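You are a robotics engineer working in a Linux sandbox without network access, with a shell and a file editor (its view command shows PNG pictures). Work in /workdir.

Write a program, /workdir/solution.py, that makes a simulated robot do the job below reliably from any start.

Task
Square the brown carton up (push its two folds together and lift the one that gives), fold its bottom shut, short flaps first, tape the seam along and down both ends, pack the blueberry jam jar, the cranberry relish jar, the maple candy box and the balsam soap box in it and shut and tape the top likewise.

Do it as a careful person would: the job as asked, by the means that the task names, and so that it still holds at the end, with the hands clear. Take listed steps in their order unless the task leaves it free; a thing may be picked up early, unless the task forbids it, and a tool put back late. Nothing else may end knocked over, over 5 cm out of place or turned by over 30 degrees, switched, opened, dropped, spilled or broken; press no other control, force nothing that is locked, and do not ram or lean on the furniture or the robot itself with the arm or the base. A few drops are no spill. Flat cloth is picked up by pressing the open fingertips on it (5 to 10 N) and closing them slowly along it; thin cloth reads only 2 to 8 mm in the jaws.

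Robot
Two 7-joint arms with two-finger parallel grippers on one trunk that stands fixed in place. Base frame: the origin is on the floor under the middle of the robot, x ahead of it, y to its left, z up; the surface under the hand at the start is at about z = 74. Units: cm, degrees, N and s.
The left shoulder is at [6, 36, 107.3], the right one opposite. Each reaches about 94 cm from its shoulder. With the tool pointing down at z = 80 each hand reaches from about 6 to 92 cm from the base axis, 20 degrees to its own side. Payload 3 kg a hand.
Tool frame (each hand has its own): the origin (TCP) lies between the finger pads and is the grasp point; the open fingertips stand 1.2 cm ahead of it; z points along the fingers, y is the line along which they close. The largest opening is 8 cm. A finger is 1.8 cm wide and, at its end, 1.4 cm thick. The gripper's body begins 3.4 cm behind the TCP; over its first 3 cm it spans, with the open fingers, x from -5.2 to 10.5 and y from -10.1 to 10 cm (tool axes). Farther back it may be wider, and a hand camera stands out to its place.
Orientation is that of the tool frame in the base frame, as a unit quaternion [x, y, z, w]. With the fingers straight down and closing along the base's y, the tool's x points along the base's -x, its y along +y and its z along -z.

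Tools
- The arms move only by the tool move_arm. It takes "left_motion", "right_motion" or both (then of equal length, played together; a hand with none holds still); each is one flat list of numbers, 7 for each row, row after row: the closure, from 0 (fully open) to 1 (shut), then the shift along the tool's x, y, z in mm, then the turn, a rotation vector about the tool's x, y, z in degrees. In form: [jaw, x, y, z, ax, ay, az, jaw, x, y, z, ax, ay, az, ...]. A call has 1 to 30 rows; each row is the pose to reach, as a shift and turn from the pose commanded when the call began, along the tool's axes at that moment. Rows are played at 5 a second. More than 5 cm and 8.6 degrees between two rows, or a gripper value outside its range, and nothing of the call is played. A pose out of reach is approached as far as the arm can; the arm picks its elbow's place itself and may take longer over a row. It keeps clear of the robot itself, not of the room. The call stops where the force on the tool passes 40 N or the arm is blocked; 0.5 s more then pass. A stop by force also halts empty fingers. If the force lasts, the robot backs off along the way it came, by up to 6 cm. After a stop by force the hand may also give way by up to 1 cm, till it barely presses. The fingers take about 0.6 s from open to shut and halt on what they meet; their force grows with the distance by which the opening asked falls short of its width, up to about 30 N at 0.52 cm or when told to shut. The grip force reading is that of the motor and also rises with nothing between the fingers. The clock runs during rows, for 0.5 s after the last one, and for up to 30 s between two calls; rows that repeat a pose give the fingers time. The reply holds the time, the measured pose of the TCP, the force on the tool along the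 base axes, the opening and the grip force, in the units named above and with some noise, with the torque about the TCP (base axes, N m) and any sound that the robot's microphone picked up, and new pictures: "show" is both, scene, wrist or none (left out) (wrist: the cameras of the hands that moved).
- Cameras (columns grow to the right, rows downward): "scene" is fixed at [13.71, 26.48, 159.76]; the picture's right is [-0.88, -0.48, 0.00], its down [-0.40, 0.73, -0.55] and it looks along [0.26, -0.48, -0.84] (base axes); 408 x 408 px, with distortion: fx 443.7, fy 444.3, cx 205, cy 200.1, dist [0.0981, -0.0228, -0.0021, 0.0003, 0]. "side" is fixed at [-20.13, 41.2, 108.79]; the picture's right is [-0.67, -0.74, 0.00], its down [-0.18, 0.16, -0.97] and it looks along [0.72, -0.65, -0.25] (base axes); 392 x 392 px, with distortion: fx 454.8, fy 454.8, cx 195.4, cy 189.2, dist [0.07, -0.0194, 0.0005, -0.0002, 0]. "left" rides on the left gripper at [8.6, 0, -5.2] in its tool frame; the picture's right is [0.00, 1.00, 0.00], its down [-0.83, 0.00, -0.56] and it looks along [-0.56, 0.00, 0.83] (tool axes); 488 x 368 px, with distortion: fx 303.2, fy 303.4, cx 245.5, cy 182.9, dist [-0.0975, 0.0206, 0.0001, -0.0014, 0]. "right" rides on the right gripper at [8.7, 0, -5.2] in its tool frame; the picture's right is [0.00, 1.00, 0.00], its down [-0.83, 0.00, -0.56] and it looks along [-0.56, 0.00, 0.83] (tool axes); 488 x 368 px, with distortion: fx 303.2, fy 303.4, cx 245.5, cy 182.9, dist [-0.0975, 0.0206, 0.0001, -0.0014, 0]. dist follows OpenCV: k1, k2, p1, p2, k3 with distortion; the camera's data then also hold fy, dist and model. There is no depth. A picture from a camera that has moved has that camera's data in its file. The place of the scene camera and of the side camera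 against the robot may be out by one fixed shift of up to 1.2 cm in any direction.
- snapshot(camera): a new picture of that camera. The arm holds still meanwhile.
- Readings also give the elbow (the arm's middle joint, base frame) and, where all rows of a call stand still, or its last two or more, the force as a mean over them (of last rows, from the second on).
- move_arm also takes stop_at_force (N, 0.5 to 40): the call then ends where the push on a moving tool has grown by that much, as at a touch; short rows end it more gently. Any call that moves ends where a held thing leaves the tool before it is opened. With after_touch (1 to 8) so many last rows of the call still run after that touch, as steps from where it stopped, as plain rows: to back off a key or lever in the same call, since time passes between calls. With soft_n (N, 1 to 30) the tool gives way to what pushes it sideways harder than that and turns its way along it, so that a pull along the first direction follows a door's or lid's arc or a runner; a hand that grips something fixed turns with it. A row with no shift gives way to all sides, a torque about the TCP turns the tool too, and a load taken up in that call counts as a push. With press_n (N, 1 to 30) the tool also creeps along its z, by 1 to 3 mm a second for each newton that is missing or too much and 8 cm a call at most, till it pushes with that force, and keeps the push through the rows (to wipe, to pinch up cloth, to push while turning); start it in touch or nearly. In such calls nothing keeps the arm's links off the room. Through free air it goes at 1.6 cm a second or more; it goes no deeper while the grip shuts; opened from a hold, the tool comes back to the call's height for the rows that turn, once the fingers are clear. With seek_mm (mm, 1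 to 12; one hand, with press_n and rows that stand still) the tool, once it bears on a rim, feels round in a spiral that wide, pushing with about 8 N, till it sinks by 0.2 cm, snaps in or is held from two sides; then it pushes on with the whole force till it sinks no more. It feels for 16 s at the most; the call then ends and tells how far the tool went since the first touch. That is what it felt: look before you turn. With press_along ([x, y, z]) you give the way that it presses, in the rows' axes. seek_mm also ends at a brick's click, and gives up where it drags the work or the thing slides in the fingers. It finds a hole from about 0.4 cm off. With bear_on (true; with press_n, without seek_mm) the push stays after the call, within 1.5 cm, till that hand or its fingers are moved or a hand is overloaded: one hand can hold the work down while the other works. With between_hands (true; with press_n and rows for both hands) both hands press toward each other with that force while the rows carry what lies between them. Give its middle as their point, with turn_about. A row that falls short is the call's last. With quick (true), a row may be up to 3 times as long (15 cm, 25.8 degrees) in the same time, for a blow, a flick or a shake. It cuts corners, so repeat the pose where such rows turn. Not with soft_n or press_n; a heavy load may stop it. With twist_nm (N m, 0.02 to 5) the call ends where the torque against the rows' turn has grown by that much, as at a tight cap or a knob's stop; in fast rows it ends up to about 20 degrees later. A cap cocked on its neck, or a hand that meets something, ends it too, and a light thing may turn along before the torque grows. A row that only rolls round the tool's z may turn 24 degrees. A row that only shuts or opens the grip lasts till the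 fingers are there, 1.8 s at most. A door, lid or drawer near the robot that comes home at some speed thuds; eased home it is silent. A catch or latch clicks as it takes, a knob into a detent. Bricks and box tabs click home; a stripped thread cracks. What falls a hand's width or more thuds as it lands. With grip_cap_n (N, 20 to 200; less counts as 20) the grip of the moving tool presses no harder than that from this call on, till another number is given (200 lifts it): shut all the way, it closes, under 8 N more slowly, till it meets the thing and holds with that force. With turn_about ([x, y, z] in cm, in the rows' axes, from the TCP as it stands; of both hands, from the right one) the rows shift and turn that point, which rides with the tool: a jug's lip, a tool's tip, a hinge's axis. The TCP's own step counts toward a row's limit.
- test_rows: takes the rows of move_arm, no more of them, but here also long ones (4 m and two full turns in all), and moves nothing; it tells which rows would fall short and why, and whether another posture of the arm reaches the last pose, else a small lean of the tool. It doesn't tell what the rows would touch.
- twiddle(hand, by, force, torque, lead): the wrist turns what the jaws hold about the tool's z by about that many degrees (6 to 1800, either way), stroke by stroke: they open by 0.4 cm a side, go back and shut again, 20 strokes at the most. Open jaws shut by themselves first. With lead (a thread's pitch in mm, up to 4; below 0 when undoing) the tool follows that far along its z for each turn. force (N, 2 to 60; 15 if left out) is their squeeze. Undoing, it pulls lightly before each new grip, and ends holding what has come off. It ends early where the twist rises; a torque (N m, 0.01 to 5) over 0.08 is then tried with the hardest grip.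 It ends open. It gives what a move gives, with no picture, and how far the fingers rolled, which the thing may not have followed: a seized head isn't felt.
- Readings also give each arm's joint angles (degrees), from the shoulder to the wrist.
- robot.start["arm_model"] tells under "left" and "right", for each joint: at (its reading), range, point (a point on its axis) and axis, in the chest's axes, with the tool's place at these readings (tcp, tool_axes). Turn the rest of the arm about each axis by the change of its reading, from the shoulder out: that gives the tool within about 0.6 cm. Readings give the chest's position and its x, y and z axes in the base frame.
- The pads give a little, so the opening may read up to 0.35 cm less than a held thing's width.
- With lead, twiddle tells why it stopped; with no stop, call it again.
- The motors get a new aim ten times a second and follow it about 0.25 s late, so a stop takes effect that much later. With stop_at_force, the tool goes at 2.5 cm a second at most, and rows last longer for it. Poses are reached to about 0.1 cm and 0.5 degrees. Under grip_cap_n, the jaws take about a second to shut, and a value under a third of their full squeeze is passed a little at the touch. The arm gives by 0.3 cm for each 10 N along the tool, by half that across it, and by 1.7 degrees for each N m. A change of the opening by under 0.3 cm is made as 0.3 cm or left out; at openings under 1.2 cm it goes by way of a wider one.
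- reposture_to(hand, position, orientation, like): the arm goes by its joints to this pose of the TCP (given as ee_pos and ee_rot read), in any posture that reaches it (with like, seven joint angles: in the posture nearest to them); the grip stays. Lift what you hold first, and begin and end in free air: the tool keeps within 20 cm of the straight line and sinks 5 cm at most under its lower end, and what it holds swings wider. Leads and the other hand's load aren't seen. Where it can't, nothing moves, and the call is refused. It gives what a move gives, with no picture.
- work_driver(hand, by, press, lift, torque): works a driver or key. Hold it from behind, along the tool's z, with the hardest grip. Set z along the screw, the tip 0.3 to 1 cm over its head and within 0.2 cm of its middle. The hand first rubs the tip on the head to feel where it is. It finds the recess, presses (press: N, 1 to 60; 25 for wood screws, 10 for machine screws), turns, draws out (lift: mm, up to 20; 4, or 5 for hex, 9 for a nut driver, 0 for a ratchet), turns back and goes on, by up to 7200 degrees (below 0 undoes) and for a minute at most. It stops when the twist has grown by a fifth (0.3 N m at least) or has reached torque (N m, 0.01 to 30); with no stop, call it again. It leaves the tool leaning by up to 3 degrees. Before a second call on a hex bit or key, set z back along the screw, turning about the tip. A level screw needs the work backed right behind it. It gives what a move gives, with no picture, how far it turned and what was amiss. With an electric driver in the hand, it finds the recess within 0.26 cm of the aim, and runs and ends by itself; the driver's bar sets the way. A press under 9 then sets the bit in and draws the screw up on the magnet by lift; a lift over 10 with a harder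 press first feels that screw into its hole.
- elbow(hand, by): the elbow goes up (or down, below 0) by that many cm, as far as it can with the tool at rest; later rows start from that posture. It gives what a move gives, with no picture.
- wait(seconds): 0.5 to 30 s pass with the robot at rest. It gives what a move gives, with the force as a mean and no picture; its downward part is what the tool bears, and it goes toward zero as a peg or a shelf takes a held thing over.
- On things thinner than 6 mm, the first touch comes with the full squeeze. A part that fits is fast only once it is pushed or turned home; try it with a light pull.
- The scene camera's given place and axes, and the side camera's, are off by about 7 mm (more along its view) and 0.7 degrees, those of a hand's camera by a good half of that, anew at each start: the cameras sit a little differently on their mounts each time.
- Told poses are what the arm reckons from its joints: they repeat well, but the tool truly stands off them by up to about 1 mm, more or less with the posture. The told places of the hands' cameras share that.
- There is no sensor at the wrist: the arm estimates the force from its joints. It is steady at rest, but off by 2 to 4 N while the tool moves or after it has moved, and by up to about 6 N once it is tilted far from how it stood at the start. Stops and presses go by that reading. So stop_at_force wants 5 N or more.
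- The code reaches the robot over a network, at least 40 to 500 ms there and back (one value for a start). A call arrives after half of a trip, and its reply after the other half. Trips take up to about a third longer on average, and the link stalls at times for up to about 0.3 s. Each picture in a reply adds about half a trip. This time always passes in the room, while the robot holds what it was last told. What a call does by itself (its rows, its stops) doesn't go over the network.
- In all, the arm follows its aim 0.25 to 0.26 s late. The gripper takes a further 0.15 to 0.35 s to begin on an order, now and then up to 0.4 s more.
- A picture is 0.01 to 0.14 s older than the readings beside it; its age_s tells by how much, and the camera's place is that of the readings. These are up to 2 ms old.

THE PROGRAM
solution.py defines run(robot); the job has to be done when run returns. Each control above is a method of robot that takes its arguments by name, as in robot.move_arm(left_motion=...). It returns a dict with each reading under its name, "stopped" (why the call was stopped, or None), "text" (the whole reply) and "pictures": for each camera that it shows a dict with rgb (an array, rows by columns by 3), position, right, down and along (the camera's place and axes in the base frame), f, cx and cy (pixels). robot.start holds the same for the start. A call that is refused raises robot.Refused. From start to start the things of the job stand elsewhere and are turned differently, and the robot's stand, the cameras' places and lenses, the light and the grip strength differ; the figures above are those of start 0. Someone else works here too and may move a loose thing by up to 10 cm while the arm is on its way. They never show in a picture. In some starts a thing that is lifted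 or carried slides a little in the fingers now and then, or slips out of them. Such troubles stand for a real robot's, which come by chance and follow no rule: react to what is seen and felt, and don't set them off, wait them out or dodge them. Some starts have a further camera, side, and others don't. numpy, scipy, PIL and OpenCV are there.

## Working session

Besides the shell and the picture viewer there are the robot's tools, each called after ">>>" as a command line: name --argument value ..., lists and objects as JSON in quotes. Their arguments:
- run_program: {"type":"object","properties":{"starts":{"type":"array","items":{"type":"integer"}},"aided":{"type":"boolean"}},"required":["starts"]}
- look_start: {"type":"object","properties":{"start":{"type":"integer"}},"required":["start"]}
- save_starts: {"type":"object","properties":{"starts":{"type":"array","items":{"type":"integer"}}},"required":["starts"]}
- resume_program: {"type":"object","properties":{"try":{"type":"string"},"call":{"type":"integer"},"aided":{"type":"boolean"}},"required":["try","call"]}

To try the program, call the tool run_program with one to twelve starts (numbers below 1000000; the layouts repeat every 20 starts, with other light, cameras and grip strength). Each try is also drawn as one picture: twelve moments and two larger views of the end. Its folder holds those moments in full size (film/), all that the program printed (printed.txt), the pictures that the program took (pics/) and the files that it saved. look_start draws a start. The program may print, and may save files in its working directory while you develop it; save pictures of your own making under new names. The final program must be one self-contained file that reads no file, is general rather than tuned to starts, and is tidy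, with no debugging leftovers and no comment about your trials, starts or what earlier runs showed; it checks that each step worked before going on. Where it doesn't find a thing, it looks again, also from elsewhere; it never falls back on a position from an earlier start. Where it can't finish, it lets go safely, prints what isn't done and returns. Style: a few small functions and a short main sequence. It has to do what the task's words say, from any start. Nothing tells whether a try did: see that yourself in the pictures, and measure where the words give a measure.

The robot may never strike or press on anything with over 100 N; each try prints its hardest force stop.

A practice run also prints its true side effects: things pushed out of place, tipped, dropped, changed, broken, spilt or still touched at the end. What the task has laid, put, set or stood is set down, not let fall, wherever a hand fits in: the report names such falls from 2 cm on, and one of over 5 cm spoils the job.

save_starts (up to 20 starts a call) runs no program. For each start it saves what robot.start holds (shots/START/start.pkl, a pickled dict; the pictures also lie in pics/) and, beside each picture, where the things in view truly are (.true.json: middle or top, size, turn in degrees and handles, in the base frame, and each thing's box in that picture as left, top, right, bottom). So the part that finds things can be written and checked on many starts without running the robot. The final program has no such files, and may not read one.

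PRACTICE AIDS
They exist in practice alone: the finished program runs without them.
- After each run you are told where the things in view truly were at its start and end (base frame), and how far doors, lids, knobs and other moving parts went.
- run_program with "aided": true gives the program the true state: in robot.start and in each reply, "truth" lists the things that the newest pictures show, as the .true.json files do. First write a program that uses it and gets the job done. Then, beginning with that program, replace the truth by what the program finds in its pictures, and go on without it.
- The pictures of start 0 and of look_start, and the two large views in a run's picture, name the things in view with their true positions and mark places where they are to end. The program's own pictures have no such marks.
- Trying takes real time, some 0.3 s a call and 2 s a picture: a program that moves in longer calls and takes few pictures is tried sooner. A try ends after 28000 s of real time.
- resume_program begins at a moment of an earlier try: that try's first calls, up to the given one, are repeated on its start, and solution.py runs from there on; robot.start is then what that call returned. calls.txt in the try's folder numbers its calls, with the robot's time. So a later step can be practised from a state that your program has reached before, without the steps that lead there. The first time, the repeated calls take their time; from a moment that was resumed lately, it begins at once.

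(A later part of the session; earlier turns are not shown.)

```bash
cd /workdir; wc -l src/p?.py; cat src/p0.py src/p1.py src/p2.py
```

```text
   92 src/p0.py
   96 src/p1.py
  146 src/p2.py
  350 src/p3.py
  208 src/p4.py
  228 src/p5.py
  142 src/p6.py
   40 src/p7.py
 1302 total
"""Sets a flat carton up, tapes its bottom, packs four goods in it and tapes its top.

Units are cm, degrees and N, in the robot's base frame.
"""
from collections import namedtuple
from contextlib import suppress
from itertools import zip_longest

import cv2
import numpy as np
from scipy import ndimage
from scipy.spatial.transform import Rotation

X, Y, Z = np.eye(3)
HANDS = ('left', 'right')
SIDE = {'left': -1, 'right': 1}     # the end of the carton that each hand works at
TABLE = 74.0


class Trouble(Exception):
    """A step did not work."""


class Slip(Trouble):
    """What was carried has slid in the fingers or left them."""

    def __init__(self, name):
        super().__init__(f'the {name} slipped')
        self.name = name


# ---------------------------------------------------------------- geometry

def vec(*values):
    return np.array(values, float)


def sin(angle):
    return np.sin(np.radians(angle))


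def cos(angle):
    return np.cos(np.radians(angle))


def wrap(angle, period=360):
    return (angle + period / 2) % period - period / 2


def norm(v):
    return float(np.linalg.norm(v))


def heading(yaw):
    return vec(cos(yaw), sin(yaw), 0)


def at_height(point, z):
    return vec(point[0], point[1], z)


def turn(axis, angle):
    return Rotation.from_rotvec(axis / norm(axis) * np.radians(angle)).as_matrix()


def rotvec(R):
    return np.degrees(Rotation.from_matrix(R).as_rotvec())


def tool_axes(z, x):
    """The orientation with the fingers along z and the camera's side toward x."""
    z = z / norm(z)
    y = np.cross(z, x)
    y /= norm(y)
    return np.column_stack([np.cross(y, z), y, z])


def pitched(yaw, pitch=0):
    """Fingers down, the camera's side toward yaw and raised by pitch."""
    return tool_axes(heading(yaw) * sin(pitch) - Z * cos(pitch), heading(yaw))


class Frame:
    """A carton's frame: s runs along it from its left end to its right, v across it away from the robot."""

    def __init__(self, place, z):
        self.place, self.z = place, z
        self.u, self.t = heading(place[2]), heading(place[2] + 90)

    def at(self, s, v, z=0):
        return at_height(self.place, self.z + z) + self.u * s + self.t * v


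# ---------------------------------------------------------------- vision

class View:
    """A picture with its camera and its colour masks."""

    def __init__(self, picture, gains, offset):
        self.axes = np.column_stack([picture[k] for k in ('right', 'down', 'along')])
        self.eye = vec(*picture['position']) + self.axes @ offset
        self.focal = vec(picture['f'], picture['fy'])
        self.middle = vec(picture['cx'], picture['cy'])
        self.dist = vec(*picture['dist'])
        rgb = cv2.GaussianBlur((picture['rgb'] * gains / 255).astype(np.float32), (0, 0), 0.8)
        hue, sat, light = cv2.split(cv2.cvtColor(rgb, cv2.COLOR_RGB2HSV))
        hue, self.sat, self.light = (hue + 60) % 360 - 60, sat, light
        masks = {'warm': (hue > 11) & (hue < 80) & (sat > 0.05),
                 'red': (hue > -35) & (hue < 14) & (sat > 0.22) & (sat * light > 0.04),
                 'green': (hue > 65) & (hue < 182) & (sat > 0.1)}
        masks = {k: cv2.morphologyEx(m.astype(np.float32), cv2.MORPH_CLOSE, np.ones((5, 5)))
                 for k, m in masks.items()}
        masks.update({'not ' + k: 1 - m for k, m in masks.items()})
        masks['table'] = ((hue > 178) & (hue < 280) & (sat > 0.06) & (light > 0.12)).astype(np.float32)
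        rows, columns = np.indices(hue.shape)
        fingers = (rows - self.middle[1] > 0.2 * self.focal[1]) & (abs(columns - self.middle[0]) > 0.3 * self.focal[0])
        masks['bare'] = masks['table'] * ~fingers
        self.masks = {k: cv2.GaussianBlur(m, (0, 0), 1.5) for k, m in masks.items()}

    def pixels(self, points):
        local = (points - self.eye) @ self.axes
        flat = np.clip(local[..., :2] / np.maximum(local[..., 2:], 1e-3), -1.5, 1.5)
        x, y = flat[..., 0], flat[..., 1]
        k1, k2, p1, p2, k3 = self.dist
        r = x * x + y * y
        gain = 1 + r * (k1 + r * (k2 + r * k3))
        bent = np.stack([x * gain + 2 * p1 * x * y + p2 * (r + 2 * x * x),
                         y * gain + 2 * p2 * x * y + p1 * (r + 2 * y * y)], -1)
        return (bent * self.focal + self.middle).astype(np.float32)

    def sample(self, image, points):
        """The image's values at a table of points in space; 0 outside the picture."""
        return cv2.remap(image, self.pixels(points), None, cv2.INTER_LINEAR)


def white_balance(picture):
    """Colour gains that take most of a camera's cast out, judged by the blue table top."""
    rgb = cv2.blur(picture['rgb'], (5, 5)).reshape(-1, 3) + 1.0
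    rgb = rgb[rgb.max(1) > 60]
    blue = rgb[:, 2] / rgb[:, 0]
    table = np.median(rgb[blue > np.quantile(blue, 0.7)], 0)
    return (vec(0.8, 1, 1.22) * table[1] / table) ** 0.6


# An outline has rows of x, y, z and the outward normal's x, y, in the thing's own frame.
Shape = namedtuple('Shape', 'outline colour around')


def disc(radius, z, x=0, y=0):
    return np.array([(x + radius * cos(a), y + radius * sin(a), z, cos(a), sin(a)) for a in range(0, 360, 15)])


def oblong(length, width, z, x=0, y=0):
    ends = [(x + s * length / 2, y + k * width, z, s, 0) for s in (-1, 1) for k in np.linspace(-0.4, 0.4, 7)]
    sides = [(x + k * length, y + s * width / 2, z, 0, s) for s in (-1, 1) for k in np.linspace(-0.44, 0.44, 9)]
    return np.array(ends + sides)


def placed(points, places):
    """Points of a thing in the base frame, for each place (x, y, yaw, shear)."""
    x, y, yaw, shear = np.atleast_2d(places).T[:, :, None]
    u = np.stack([cos(yaw), sin(yaw), 0 * yaw], -1)
    v = np.stack([-sin(yaw + shear), cos(yaw + shear), 0 * yaw], -1)
    return np.stack([x, y, 0 * x], -1) + u * points[:, :1] + v * points[:, 1:2] + Z * points[:, 2:3]


def match(views, shape, places, margin=0.5):
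    """For each place, the share of the outline that has the thing's colour inside and its surroundings' outside."""
    points, step = shape.outline[:, :3], np.c_[shape.outline[:, 3:], np.zeros(len(shape.outline))] * margin
    inside, outside = placed(points - step, places), placed(points + step, places)
    seen = [v.sample(v.masks[shape.colour], inside) * v.sample(v.masks[shape.around], outside) for v in views]
    return np.max(seen, 0).mean(1)


def fit(views, shape, guess, spread, taken=(), slack=0.5, coarse=3):
    """The place within about spread of guess, and off the taken points, that matches best, and its match."""
    random = np.random.default_rng(0)
    size = np.abs(shape.outline[:, :2]).max()
    places = guess + random.uniform(-1, 1, (12000, 4)) * spread
    for margin in np.geomspace(min(size / 2, coarse), slack / 2, 10):
        score = match(views, shape, places, margin)
        for point in taken:
            score[np.hypot(*(places[:, :2] - point[:2]).T) < 4.5] = 0
        best = places[np.argsort(-score)[:40]]
        scatter = np.minimum(spread, vec(1, 1, 60 / size, 60 / size) * margin)
        places = best.repeat(25, 0) + random.normal(size=(1000, 4)) * scatter * random.random((1000, 1)) ** 2
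    return best[0], match(views, shape, best[0], slack)[0]


# ---------------------------------------------------------------- the arms

# A pose of a tool; what is left out stays as it is.
Pose = namedtuple('Pose', 'p R jaw', defaults=(None, None, None))
CAMERA = vec(8.65, 0, -5.2)         # a wrist camera's place in its tool's frame
ASIDE = {'left': vec(46, 22, 110), 'right': vec(46, -56, 110)}
ELBOW_UP = {'left': (20, 15, 10, 115, 0, 65, 0), 'right': (-20, -15, -10, 115, 0, 65, 0)}


def raised(pose, by):
    return pose._replace(p=pose.p + Z * by)


def azimuth(hand, point):
    """The direction from the hand's shoulder to a point."""
    return np.degrees(np.arctan2(point[1] + 36 * SIDE[hand], point[0] - 6))


def camera_at(eye, yaw=180, pitch=34):
    """The pose that puts the wrist camera at eye; with this pitch it looks straight down."""
    R = pitched(yaw, pitch)
    return Pose(eye - R @ CAMERA, R, 0)


def from_above(rig, eye):
    return rig.look('right', eye, azimuth('right', eye) + 150)


class Rig:
    """Moves the two tools through poses in the base frame and takes pictures with them."""

    def __init__(self, robot):
        self.robot, self.state = robot, robot.start
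        self.aim = {h: self.measured(h, 0) for h in HANDS}
        self.gains, self.offset = {}, {h: np.zeros(3) for h in HANDS}
        self.seen = None

    def measured(self, hand, jaw):
        return Pose(vec(*self.state[hand + '_ee_pos']), Rotation.from_quat(self.state[hand + '_ee_rot']).as_matrix(), jaw)

    def force(self, hand):
        return vec(*self.state[hand + '_contact_force'])

    def opening(self, hand):
        return self.state[hand + '_opening']

    def rows(self, ways, step, swing):
        """Cuts the hands' ways into rows of at most step cm and swing degrees, in time with each other."""
        rows = {h: [self.aim[h]] for h in ways}
        for goals in zip_longest(*ways.values(), fillvalue=Pose()):
            legs = {h: (rows[h][-1], Pose(*(a if b is None else b for a, b in zip(rows[h][-1], goal))))
                    for h, goal in zip(ways, goals)}
            count = 1 + int(max(max(norm(b.p - a.p) / step, norm(rotvec(a.R.T @ b.R)) / swing) for a, b in legs.values()))
            for h, (a, b) in legs.items():
                spin = Rotation.from_matrix(a.R.T @ b.R).as_rotvec()
                rows[h] += [Pose(a.p + (b.p - a.p) * k, a.R @ Rotation.from_rotvec(spin * k).as_matrix(),
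                                 a.jaw + (b.jaw - a.jaw) * k) for k in np.arange(1, count + 1) / count]
        return {h: r[1:] for h, r in rows.items()}

    def play(self, rows, options):
        """Plays up to 30 rows. Returns why they were not carried out in full, or None."""
        motions = {}
        for h, poses in rows.items():
            p, R, _ = self.aim[h]
            motions[h + '_motion'] = [float(v) for q in poses for v in (q.jaw, *(R.T @ (q.p - p) * 10), *rotvec(R.T @ q.R))]
        self.state = self.robot.move_arm(**motions, **options)
        self.aim.update({h: poses[-1] for h, poses in rows.items()})
        lines = self.state['text'].split('\n')
        problem = self.state['stopped']
        for h in HANDS:
            now = self.measured(h, self.aim[h].jaw)
            short = [line for line in lines if line.startswith(h + ' hand out of reach')]
            if short and (norm(now.p - self.aim[h].p) > 1 or norm(rotvec(now.R.T @ self.aim[h].R)) > 5):
                problem = problem or short[0]
            if short or (self.state['stopped'] and (h in rows or 'measured' in self.state['stopped'])):
                self.aim[h] = now
        return problem

    def attempt(self, ways, step=3.5, swing=8, **options):
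        """Moves the hands along their ways. Returns why they did not get to the end, or None."""
        rows = self.rows(ways, step, swing)
        for first in range(0, len(rows[next(iter(ways))]), 30):
            problem = self.play({h: r[first:first + 30] for h, r in rows.items()}, options)
            if problem:
                return problem

    def move(self, ways, **options):
        problem = self.attempt(ways, **options)
        if problem:
            raise Trouble(problem)

    def go(self, hand, *way, **options):
        self.move({hand: way}, **options)

    def both(self, way, **options):
        """Moves both hands, each along way(hand)."""
        self.move({h: way(h) for h in HANDS}, **options)

    def here(self, hand, shift):
        return Pose(self.aim[hand].p + shift)

    def jaws(self, hands, jaw, force=200):
        for h in hands:
            self.aim[h] = self.aim[h]._replace(jaw=jaw)
        self.move({h: [Pose()] * 6 for h in hands}, grip_cap_n=force)

    def wait(self, seconds):
        self.state = self.robot.wait(seconds=seconds)

    def swing(self, hand, pose, like=None):
        """Takes a hand through free air to a pose, by its joints and into a good posture."""
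        try:
            self.state = self.robot.reposture_to(hand=hand, position=pose.p.tolist(), like=list(like or ELBOW_UP[hand]),
                                                 orientation=Rotation.from_matrix(pose.R).as_quat().tolist())
        except self.robot.Refused as why:
            raise Trouble(why)
        self.aim[hand] = self.measured(hand, self.aim[hand].jaw)
        if self.state['stopped']:
            raise Trouble(self.state['stopped'])

    def resting(self, hand):
        return norm(self.aim[hand].p - ASIDE[hand]) < 0.5

    def rest(self, *hands):
        """Lifts hands over all things and puts them aside."""
        hands = [h for h in hands if not self.resting(h)]
        lifts = {h: [Pose(at_height(self.aim[h].p, max(self.aim[h].p[2], 107)))] for h in hands}
        problem = lifts and self.attempt(lifts, step=4.5)
        if problem and min(self.aim[h].p[2] for h in hands) < 103:
            raise Trouble(problem)
        for h in hands:
            self.swing(h, Pose(ASIDE[h], pitched(180)))

    def view(self, hand):
        picture = self.robot.snapshot(camera=hand)['pictures'][hand]
        if hand not in self.gains:
            self.gains[hand] = white_balance(picture)
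        self.seen = View(picture, self.gains[hand], self.offset[hand])
        return self.seen

    def look(self, hand, eye, yaw=180, pitch=34):
        """A picture from eye, or from as near to it as the arm gets."""
        self.attempt({hand: [camera_at(eye, yaw, pitch)]}, step=4.5)
        return self.view(hand)
```

```bash
cd /workdir; cat src/p3.py
```

```text
# ---------------------------------------------------------------- the things on the table

# discs (x, y, radius) cover a thing's footprint; width is where it is gripped.
Thing = namedtuple('Thing', 'shape discs top length width hand')
GUN = 'tape gun'
THINGS = {
    GUN: Thing(Shape(np.r_[disc(3.6, 79.7, 3.65, 0.9), oblong(13, 2.2, 78, -8.8, -1.8)], 'red', 'not red'),
               vec((3.65, 0.9, 5.4), (13, -4, 2.6), (-14, -1.8, 1.6), (-10, -1.8, 1.6), (-5, -1.8, 1.6)), 79.8, 30.7, 2.2, 'right'),
    'maple candy box': Thing(Shape(oblong(9, 5, 77), 'warm', 'table'), vec((-2.2, 0, 3), (2.2, 0, 3)), 77, 9, 5, 'left'),
    'balsam soap box': Thing(Shape(oblong(7.5, 4.8, 77), 'green', 'table'), vec((-1.5, 0, 2.9), (1.5, 0, 2.9)), 77, 7.5, 4.8, 'left'),
    'cranberry relish jar': Thing(Shape(disc(2.7, 79.6), 'red', 'table'), vec((0, 0, 2.7)), 79.6, 5.2, 5.2, 'left'),
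    'blueberry jam jar': Thing(Shape(disc(2.7, 79.6), 'warm', 'table'), vec((0, 0, 2.7)), 79.6, 5.2, 5.2, 'left'),
}
SHEET = Shape(oblong(37.2, 26.3, 74.9), 'warm', 'table')
ANYWHERE = vec(52, -15, 0, 0), vec(30, 58, 180, 0)
NEARBY = vec(13, 13, 180, 0)
# The table's plane in cells of 1 cm.
CELLS = np.stack(np.meshgrid(np.arange(10., 95), np.arange(-90., 55), [TABLE], indexing='ij'), -1)[:, :, 0]


def cells_under(place, first, last, half_width):
    frame = Frame(place, TABLE)
    s, v = ((CELLS - frame.at(0, 0)) @ axis for axis in (frame.u, frame.t))
    return (s > first) & (s < last) & (abs(v) < half_width)


def cells_near(name, place, margin):
    discs = THINGS[name].discs
    gaps = np.linalg.norm((CELLS[:, :, None] - placed(discs, place)[0])[..., :2], axis=-1) - discs[:, 2]
    return gaps.min(-1) < margin


def room(cells, name, places):
    """How far a thing at each of these places stays from the marked cells."""
    discs = THINGS[name].discs
    index = np.moveaxis(placed(discs, places) - CELLS[0, 0], -1, 0)[:2]
    return (ndimage.map_coordinates(ndimage.distance_transform_edt(~cells), index, order=1) - discs[:, 2]).min(1)


def survey(rig, hands=HANDS):
    """Pictures of the whole table."""
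    views = []
    for x, pitch in ((44, 34), (54, 14)):
        rig.attempt({h: [camera_at(vec(x, {'left': 10, 'right': -44}[h], 120), 180, pitch)] for h in hands}, step=4.5)
        views += [rig.view(h) for h in hands]
    return views


def find_sheet(views, guess, spread):
    """The flat carton's place, with the slots of its upper layer toward its left end, or None."""
    place, score = fit(views, SHEET, guess, spread)
    grid = np.array([(s, v, 74.8) for v in (-11, -9, -7, 7, 9, 11) for s in np.arange(-5, -2, 0.1)])
    dark = []
    for flip in (0, 180):
        light = [v.sample(v.light, placed(grid, place + vec(0, 0, flip, 0))).reshape(6, -1) for v in views]
        dark.append(np.median(np.vstack([1 - (a.min(1) + 0.01) / (np.median(a, 1) + 0.01) for a in light]), 1).max())
    place[2] = wrap(place[2] + 180 * np.argmax(dark) + 90) - 90
    return place if score > 0.4 else None


class Scene:
    """What is known of the table and the things on it."""

    def __init__(self):
        self.places = {}            # of the gun and the goods
        self.carton = self.work = None      # the carton's place, and where it is folded and taped
        self.edge = self.free = None        # the table's near edge and its bare cells
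        self.held = self.grasp = None       # what is carried, and the pose in which it was gripped
        self.gun_home = None        # where the gun belongs, while it is elsewhere

    def others(self, name):
        return {other: place for other, place in self.places.items() if other != name}

    def taken(self, name):
        return [point for other, place in self.others(name).items() for point in placed(THINGS[other].discs, place)[0]]

    def search(self, rig, name, views=()):
        """Finds a thing anywhere on the table, from new viewpoints where these views do not show it."""
        hand = THINGS[name].hand
        for eye in (None, vec(46, 20, 118), vec(62, 4, 118), vec(38, 0, 118), vec(60, 26, 118)):
            if eye is not None:
                eye = eye if hand == 'left' else vec(eye[0], -eye[1] - 36, eye[2])
                views = [rig.look(hand, eye, azimuth(hand, eye) + 120)]
            if views:
                place, score = fit(views, THINGS[name].shape, *ANYWHERE, self.taken(name), slack=1.2)
                if score > 0.6:
                    self.places[name] = place
                    return
        raise Trouble(f'the {name} is not in sight')

    def inspect(self, rig, name, bearing=100):
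        """Looks straight down at a thing, following it if it has been moved. Returns the view."""
        thing = THINGS[name]
        for _ in range(5):
            guess = self.places[name]
            eye = at_height(guess, 105)
            view = rig.look(thing.hand, eye, azimuth(thing.hand, eye) + bearing)
            place, score = fit([view], thing.shape, guess, NEARBY, self.taken(name))
            if score < 0.6:
                self.search(rig, name)
                continue
            self.places[name] = place
            if norm((place - guess)[:2]) < 3:
                return view
        raise Trouble(f'the {name} is not to be made out')

    def calibrate(self, rig, name):
        """Finds how far a wrist camera is out sideways, by seeing one thing from two directions."""
        hand = THINGS[name].hand
        for _ in range(3):
            seen = [(self.inspect(rig, name, bearing).axes[:2, :2], self.places[name][:2]) for bearing in (140, 60)]
            error = np.linalg.solve(seen[0][0] - seen[1][0], seen[0][1] - seen[1][1])
            if norm(error) < 1.3:
                rig.offset[hand][:2] -= error
                self.places[name][:2] -= seen[1][0] @ error
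                return
        raise Trouble(f'the {hand} camera sees the {name} in two places')


def look_round(rig, scene):
    """Finds the things, maps the table and chooses the work place."""
    rig.rest(*HANDS)
    views = survey(rig)
    scene.carton = find_sheet(views, *ANYWHERE)
    if scene.carton is None:
        views += [rig.look(h, vec(50, -18 * SIDE[h] - 10, 126), 150) for h in HANDS]
        scene.carton = find_sheet(views, *ANYWHERE)
    if scene.carton is None:
        raise Trouble('the flat carton is not in sight')
    for name in THINGS:
        scene.search(rig, name, views)
    bare = np.max([v.sample(v.masks['bare'], CELLS) for v in views], 0) > 0.5
    bare |= cells_under(scene.carton, -19, 19, 13.5) & (bare.sum(1) > 25)[:, None]
    scene.edge = CELLS[np.flatnonzero(bare[:45].sum(1) < 30).max(initial=0), 0, 0] + 0.5
    for name, place in scene.places.items():
        bare |= cells_near(name, place, 2.5)
    scene.free = ndimage.binary_closing(bare, iterations=2) & (CELLS[..., 0] > scene.edge)
    scene.calibrate(rig, GUN)
    scene.calibrate(rig, min(scene.others(GUN), key=lambda name: norm(scene.places[name][:2] - (45, 15))))
    scene.work = work_place(scene.edge)


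def work_place(edge):
    """Where both arms reach the standing carton well, clear of the table's edge and of each other."""
    return vec(42.3, -25, -111, 0) + max(0, edge - 36.8) * vec(1, -1, -1.4, 0)


def work_zone(place):
    """The cells that the carton's flaps and the hands at its ends sweep over."""
    return cells_under(place, -19, 19, 15) | cells_under(place, 0, 27, 4)


# ---------------------------------------------------------------- taking and setting down

def grasps(name, place, to_pack):
    """Ways to grip a thing. Goods for packing are held so that the hand need not go deep into the carton."""
    thing = THINGS[name]
    if name == GUN:
        return [Pose(Frame(place, 76.7).at(-4.5, -1.8), pitched(place[2] + 180, -15), 0.4)]
    if 'jar' in name:
        return [Pose(at_height(place, 79.8), pitched(azimuth('left', place) + a, 18), 0) for a in (80, 50, 110, 20, 140)]
    yaws = sorted((place[2], place[2] + 180), key=lambda yaw: abs(wrap(yaw - azimuth('left', place) - 125)))
    back, pitch = (thing.length / 2 - 0.7, 35) if to_pack else (0, 0)
    return [Pose(at_height(place, 76.9) - heading(yaw) * back, pitched(yaw, pitch), 1 - (thing.width + 1.7) / 8) for yaw in yaws]


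def clearance(scene, name, grasp):
    """How far the hand's low parts stay from the other things, counted up to 1 cm; less if the wrist leans off the table."""
    finger = 4 * (1 - grasp.jaw) + 0.7
    parts = [(0, -finger, 1.2, 1), (0, finger, 1.2, 1), (-4.4, 0, -3.4, 1.6), (-1.5, -7.5, -3.7, 2.5), (-1.5, 7.5, -3.7, 2.5)]
    wrist = at_height(grasp.p - grasp.R[:, 2] * 20, TABLE)
    behind = ~scene.free & (CELLS[..., 0] > scene.edge + 30)
    gaps = [-1 if behind[np.linalg.norm(CELLS - wrist, axis=-1) < 1].any() else 1]
    for other, place in scene.others(name).items():
        for *local, radius in parts:
            point = grasp.p + grasp.R @ local
            if point[2] < THINGS[other].top + 0.8:
                discs = THINGS[other].discs
                gaps.append(min(np.linalg.norm((placed(discs, place)[0] - point)[:, :2], axis=1) - discs[:, 2]) - radius)
    return min(gaps)


def holds(rig, name):
    return abs(rig.opening(THINGS[name].hand) - THINGS[name].width) < 0.55


def take(rig, scene, name, to_pack=False):
    """Grips a thing and lifts it a little."""
    thing, hand = THINGS[name], THINGS[name].hand
    failures = 0
    for _ in range(6):
        scene.inspect(rig, name)
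        options = sorted(grasps(name, scene.places[name], to_pack), key=lambda g: -round(clearance(scene, name, g), 1))
        grasp = options[failures % len(options)]
        if rig.attempt({hand: [raised(grasp, 14), raised(grasp, 7)]}):
            failures += 1
        elif match([rig.view(hand)], thing.shape, scene.places[name])[0] > 0.25:
            if rig.attempt({hand: [grasp]}, step=1, stop_at_force=14):
                failures += 1
            else:
                rig.jaws([hand], 1, 200 if name == GUN else 20)
                if holds(rig, name) and not rig.attempt({hand: [Pose(grasp.p + Z * 2)]}, step=1) and holds(rig, name):
                    scene.held, scene.grasp = name, grasp
                    if name == GUN and scene.gun_home is None:
                        scene.gun_home = scene.places[GUN]
                    return
                rig.attempt({hand: [Pose(grasp.p)]}, step=1, stop_at_force=8)
                rig.jaws([hand], grasp.jaw)
        rig.attempt({hand: [rig.here(hand, Z * 9)]})
    raise Trouble(f'the {name} could not be gripped')


def carry(rig, scene, *way, step=2.5, swing=6):
    """Carries what is held along a way, and makes sure that it is still there."""
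    name, hand = scene.held, THINGS[scene.held].hand
    problem = rig.attempt({hand: [pose._replace(jaw=1) for pose in way]}, step, swing)
    if problem:
        rig.wait(1)
    if not holds(rig, name):
        scene.held = None
        rig.jaws([hand], scene.grasp.jaw)
        rig.rest(hand)
        raise Slip(name)
    if problem:
        raise Trouble(problem)


def set_down(rig, scene, pose):
    """Lowers what is held to a pose, or till it bears on something, and lets go."""
    hand = THINGS[scene.held].hand
    carry(rig, scene, raised(pose, 3))
    rig.attempt({hand: [pose._replace(jaw=1)]}, step=0.4, stop_at_force=8)
    rig.jaws([hand], pose.jaw)
    scene.held = None
    rig.go(hand, rig.here(hand, Z * 4), Pose(at_height(pose.p, 97)), step=2.5)


def lay_down(rig, scene, place, height):
    """Carries what is held at some height to a place on the table and sets it down there."""
    name, grasp, old = scene.held, scene.grasp, scene.places[scene.held]
    spin = turn(Z, place[2] - old[2])
    goal = Pose(at_height(place, 0) + spin @ (grasp.p - at_height(old, 0)), spin @ grasp.R, grasp.jaw)
    carry(rig, scene, raised(goal, height))
    set_down(rig, scene, goal)
    scene.places[name] = place
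    if place is scene.gun_home:
        scene.gun_home = None


def spare_place(scene, name, zone, wish):
    """A place for a thing out of the zone: the one wished for, or else the nearest roomy one on the table."""
    if room(zone, name, wish)[0] > 0:
        return wish
    places = np.c_[CELLS[..., :2].reshape(-1, 2), np.tile(wish[2:], (CELLS[..., 0].size, 1))]
    reach = np.hypot(places[:, 0] - 6, places[:, 1] + 36 * SIDE[THINGS[name].hand])
    to_border = room(~scene.free, name, places)
    to_others = np.min([room(cells_near(*other, 0), name, places) for other in scene.others(name).items()], 0, initial=99)
    good = (reach > 40) & (reach < 72) & (to_border > 1.5) & (to_others > 2.5) & (room(zone, name, places) > 1)
    cost = np.hypot(*(places - wish)[:, :2].T) + 8 * np.maximum(0, 5.5 - to_others) + 4 * np.maximum(0, 5 - to_border)
    if not good.any():
        raise Trouble(f'there is no room to put the {name} aside')
    return places[good][cost[good].argmin()]


def put_aside(rig, scene, name, zone):
    if room(zone, name, scene.places[name])[0] <= 0:
        rig.rest('left' if name == GUN else 'right')
        take(rig, scene, name)
        carry(rig, scene, raised(scene.grasp, 7.5))
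        lay_down(rig, scene, spare_place(scene, name, zone, scene.places[name]), 7.5)


# ---------------------------------------------------------------- after a slip

HANDLE = Shape(oblong(12, 2.6, 77.5), 'red', 'not red')
HUB = Shape(disc(3.6, 79.7, 12.45, 2.7), 'red', 'not red')      # in the handle's frame


def find_handle(rig):
    """The place of the fallen gun's handle, heading for the roll, and whether the roll's hub faces up."""
    for eye in (vec(40, -62, 124), vec(32, -72, 120), vec(54, -44, 126), vec(52, -8, 126), vec(36, -34, 128), vec(36, -4, 126)):
        place, score = fit([from_above(rig, eye)], HANDLE, vec(*eye[:2], 0, 0), vec(28, 28, 90, 0), slack=1.4, coarse=1.3)
        if score > 0.55:
            ahead = azimuth('right', place) + 150
            view = rig.look('right', at_height(place, 118), ahead + wrap(place[2] + 90 - ahead, 180))
            place, score = fit([view], HANDLE, place, vec(6, 6, 25, 0), slack=1.4, coarse=1.3)
            if score > 0.7:
                patch = np.array([(x, y, 78) for x in range(8, 19) for y in range(-8, 9)])
                roll = view.masks['red'] + view.masks['warm'] * (view.sat > 0.62)
                place[2] += 180 * view.sample(roll, placed(patch, [place, place + vec(0, 0, 180, 0)])).sum(1).argmax()
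                return place, match([view], HUB, place, 1.2)[0] > 0.6
    raise Trouble(f'the {GUN} is not in sight')


def lay_from_hanging(rig, place):
    """Swings the gun, which hangs by its handle with its hub away from the camera, past plumb and lays it down."""
    u, yaw, end = heading(place[2]), place[2] + 180, Frame(place, 76.6).at(-13, -1.8)
    rig.swing('right', Pose(at_height(end + u * 12, 126), pitched(yaw)))
    rig.go('right', Pose(end + u * 12 + Z * 33, pitched(yaw, 30)), Pose(R=pitched(yaw, -15)), swing=5)
    rig.go('right', *[Pose(end + u * 18 * (1 - cos(a)) + Z * 29.5 * sin(a), pitched(yaw, -a / 5))
                      for a in (70, 55, 30, 10, 0)], step=1.2)


def turn_gun(rig, scene, skew):
    """Takes the fallen gun by the end of its handle. Tips it over if it stands on edge, or else lays it down anew."""
    place, hub_up = find_handle(rig)
    u, old = heading(place[2]), scene.places[GUN]
    if hub_up and norm(Frame(place, 0).at(8.8, 1.8) - at_height(old, 0)) < 8 and abs(wrap(place[2] - old[2])) < 30:
        return True
    grasp = Pose(at_height(place, 76.4) - u * 3.8, pitched(place[2] + 180 * hub_up + skew, 10), 0.3)
    rig.swing('right', raised(grasp, 30))
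    rig.go('right', grasp, step=1, stop_at_force=14)
    rig.jaws(['right'], 1, 20)
    if 2.8 < rig.opening('right') < 3.8:
        roll = 50 * np.sign(sin(azimuth('right', place) - place[2] + 180))
        rig.go('right', Pose(grasp.p + Z * 4.5, turn(u, roll) @ grasp.R), step=1, swing=5)
    elif holds(rig, GUN):
        rig.attempt({'right': [Pose(grasp.p + u * out + Z * up) for out, up in ((2, 16), (7, 27), (10, 50))]}, step=2.5)
        if holds(rig, GUN):
            lay_from_hanging(rig, old)
    return holds(rig, GUN)


def right_gun(rig, scene):
    """Lays the fallen gun, hub up, where it was taken from."""
    for skew in (0, 0, 12, -12, 0):
        laid = False
        with suppress(Trouble):
            laid = turn_gun(rig, scene, skew)
        if holds(rig, GUN) and not laid:
            rig.attempt({'right': [Pose(at_height(rig.aim['right'].p, 77))]}, step=1, stop_at_force=9)
        rig.jaws(['right'], 0.3)
        rig.rest('right')
        if laid:
            return
    raise Trouble(f'the {GUN} cannot be taken up again')


def again(step, rig, scene, *arguments):
    """Does a step that carries something, and begins it anew where the thing slips out."""
    for _ in range(5):
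        try:
            return step(rig, scene, *arguments)
        except Slip as slip:
            print(f'{slip}; it is taken up again')
            rig.rest(*HANDS)
            if slip.name == GUN:
                right_gun(rig, scene)
    return step(rig, scene, *arguments)
```

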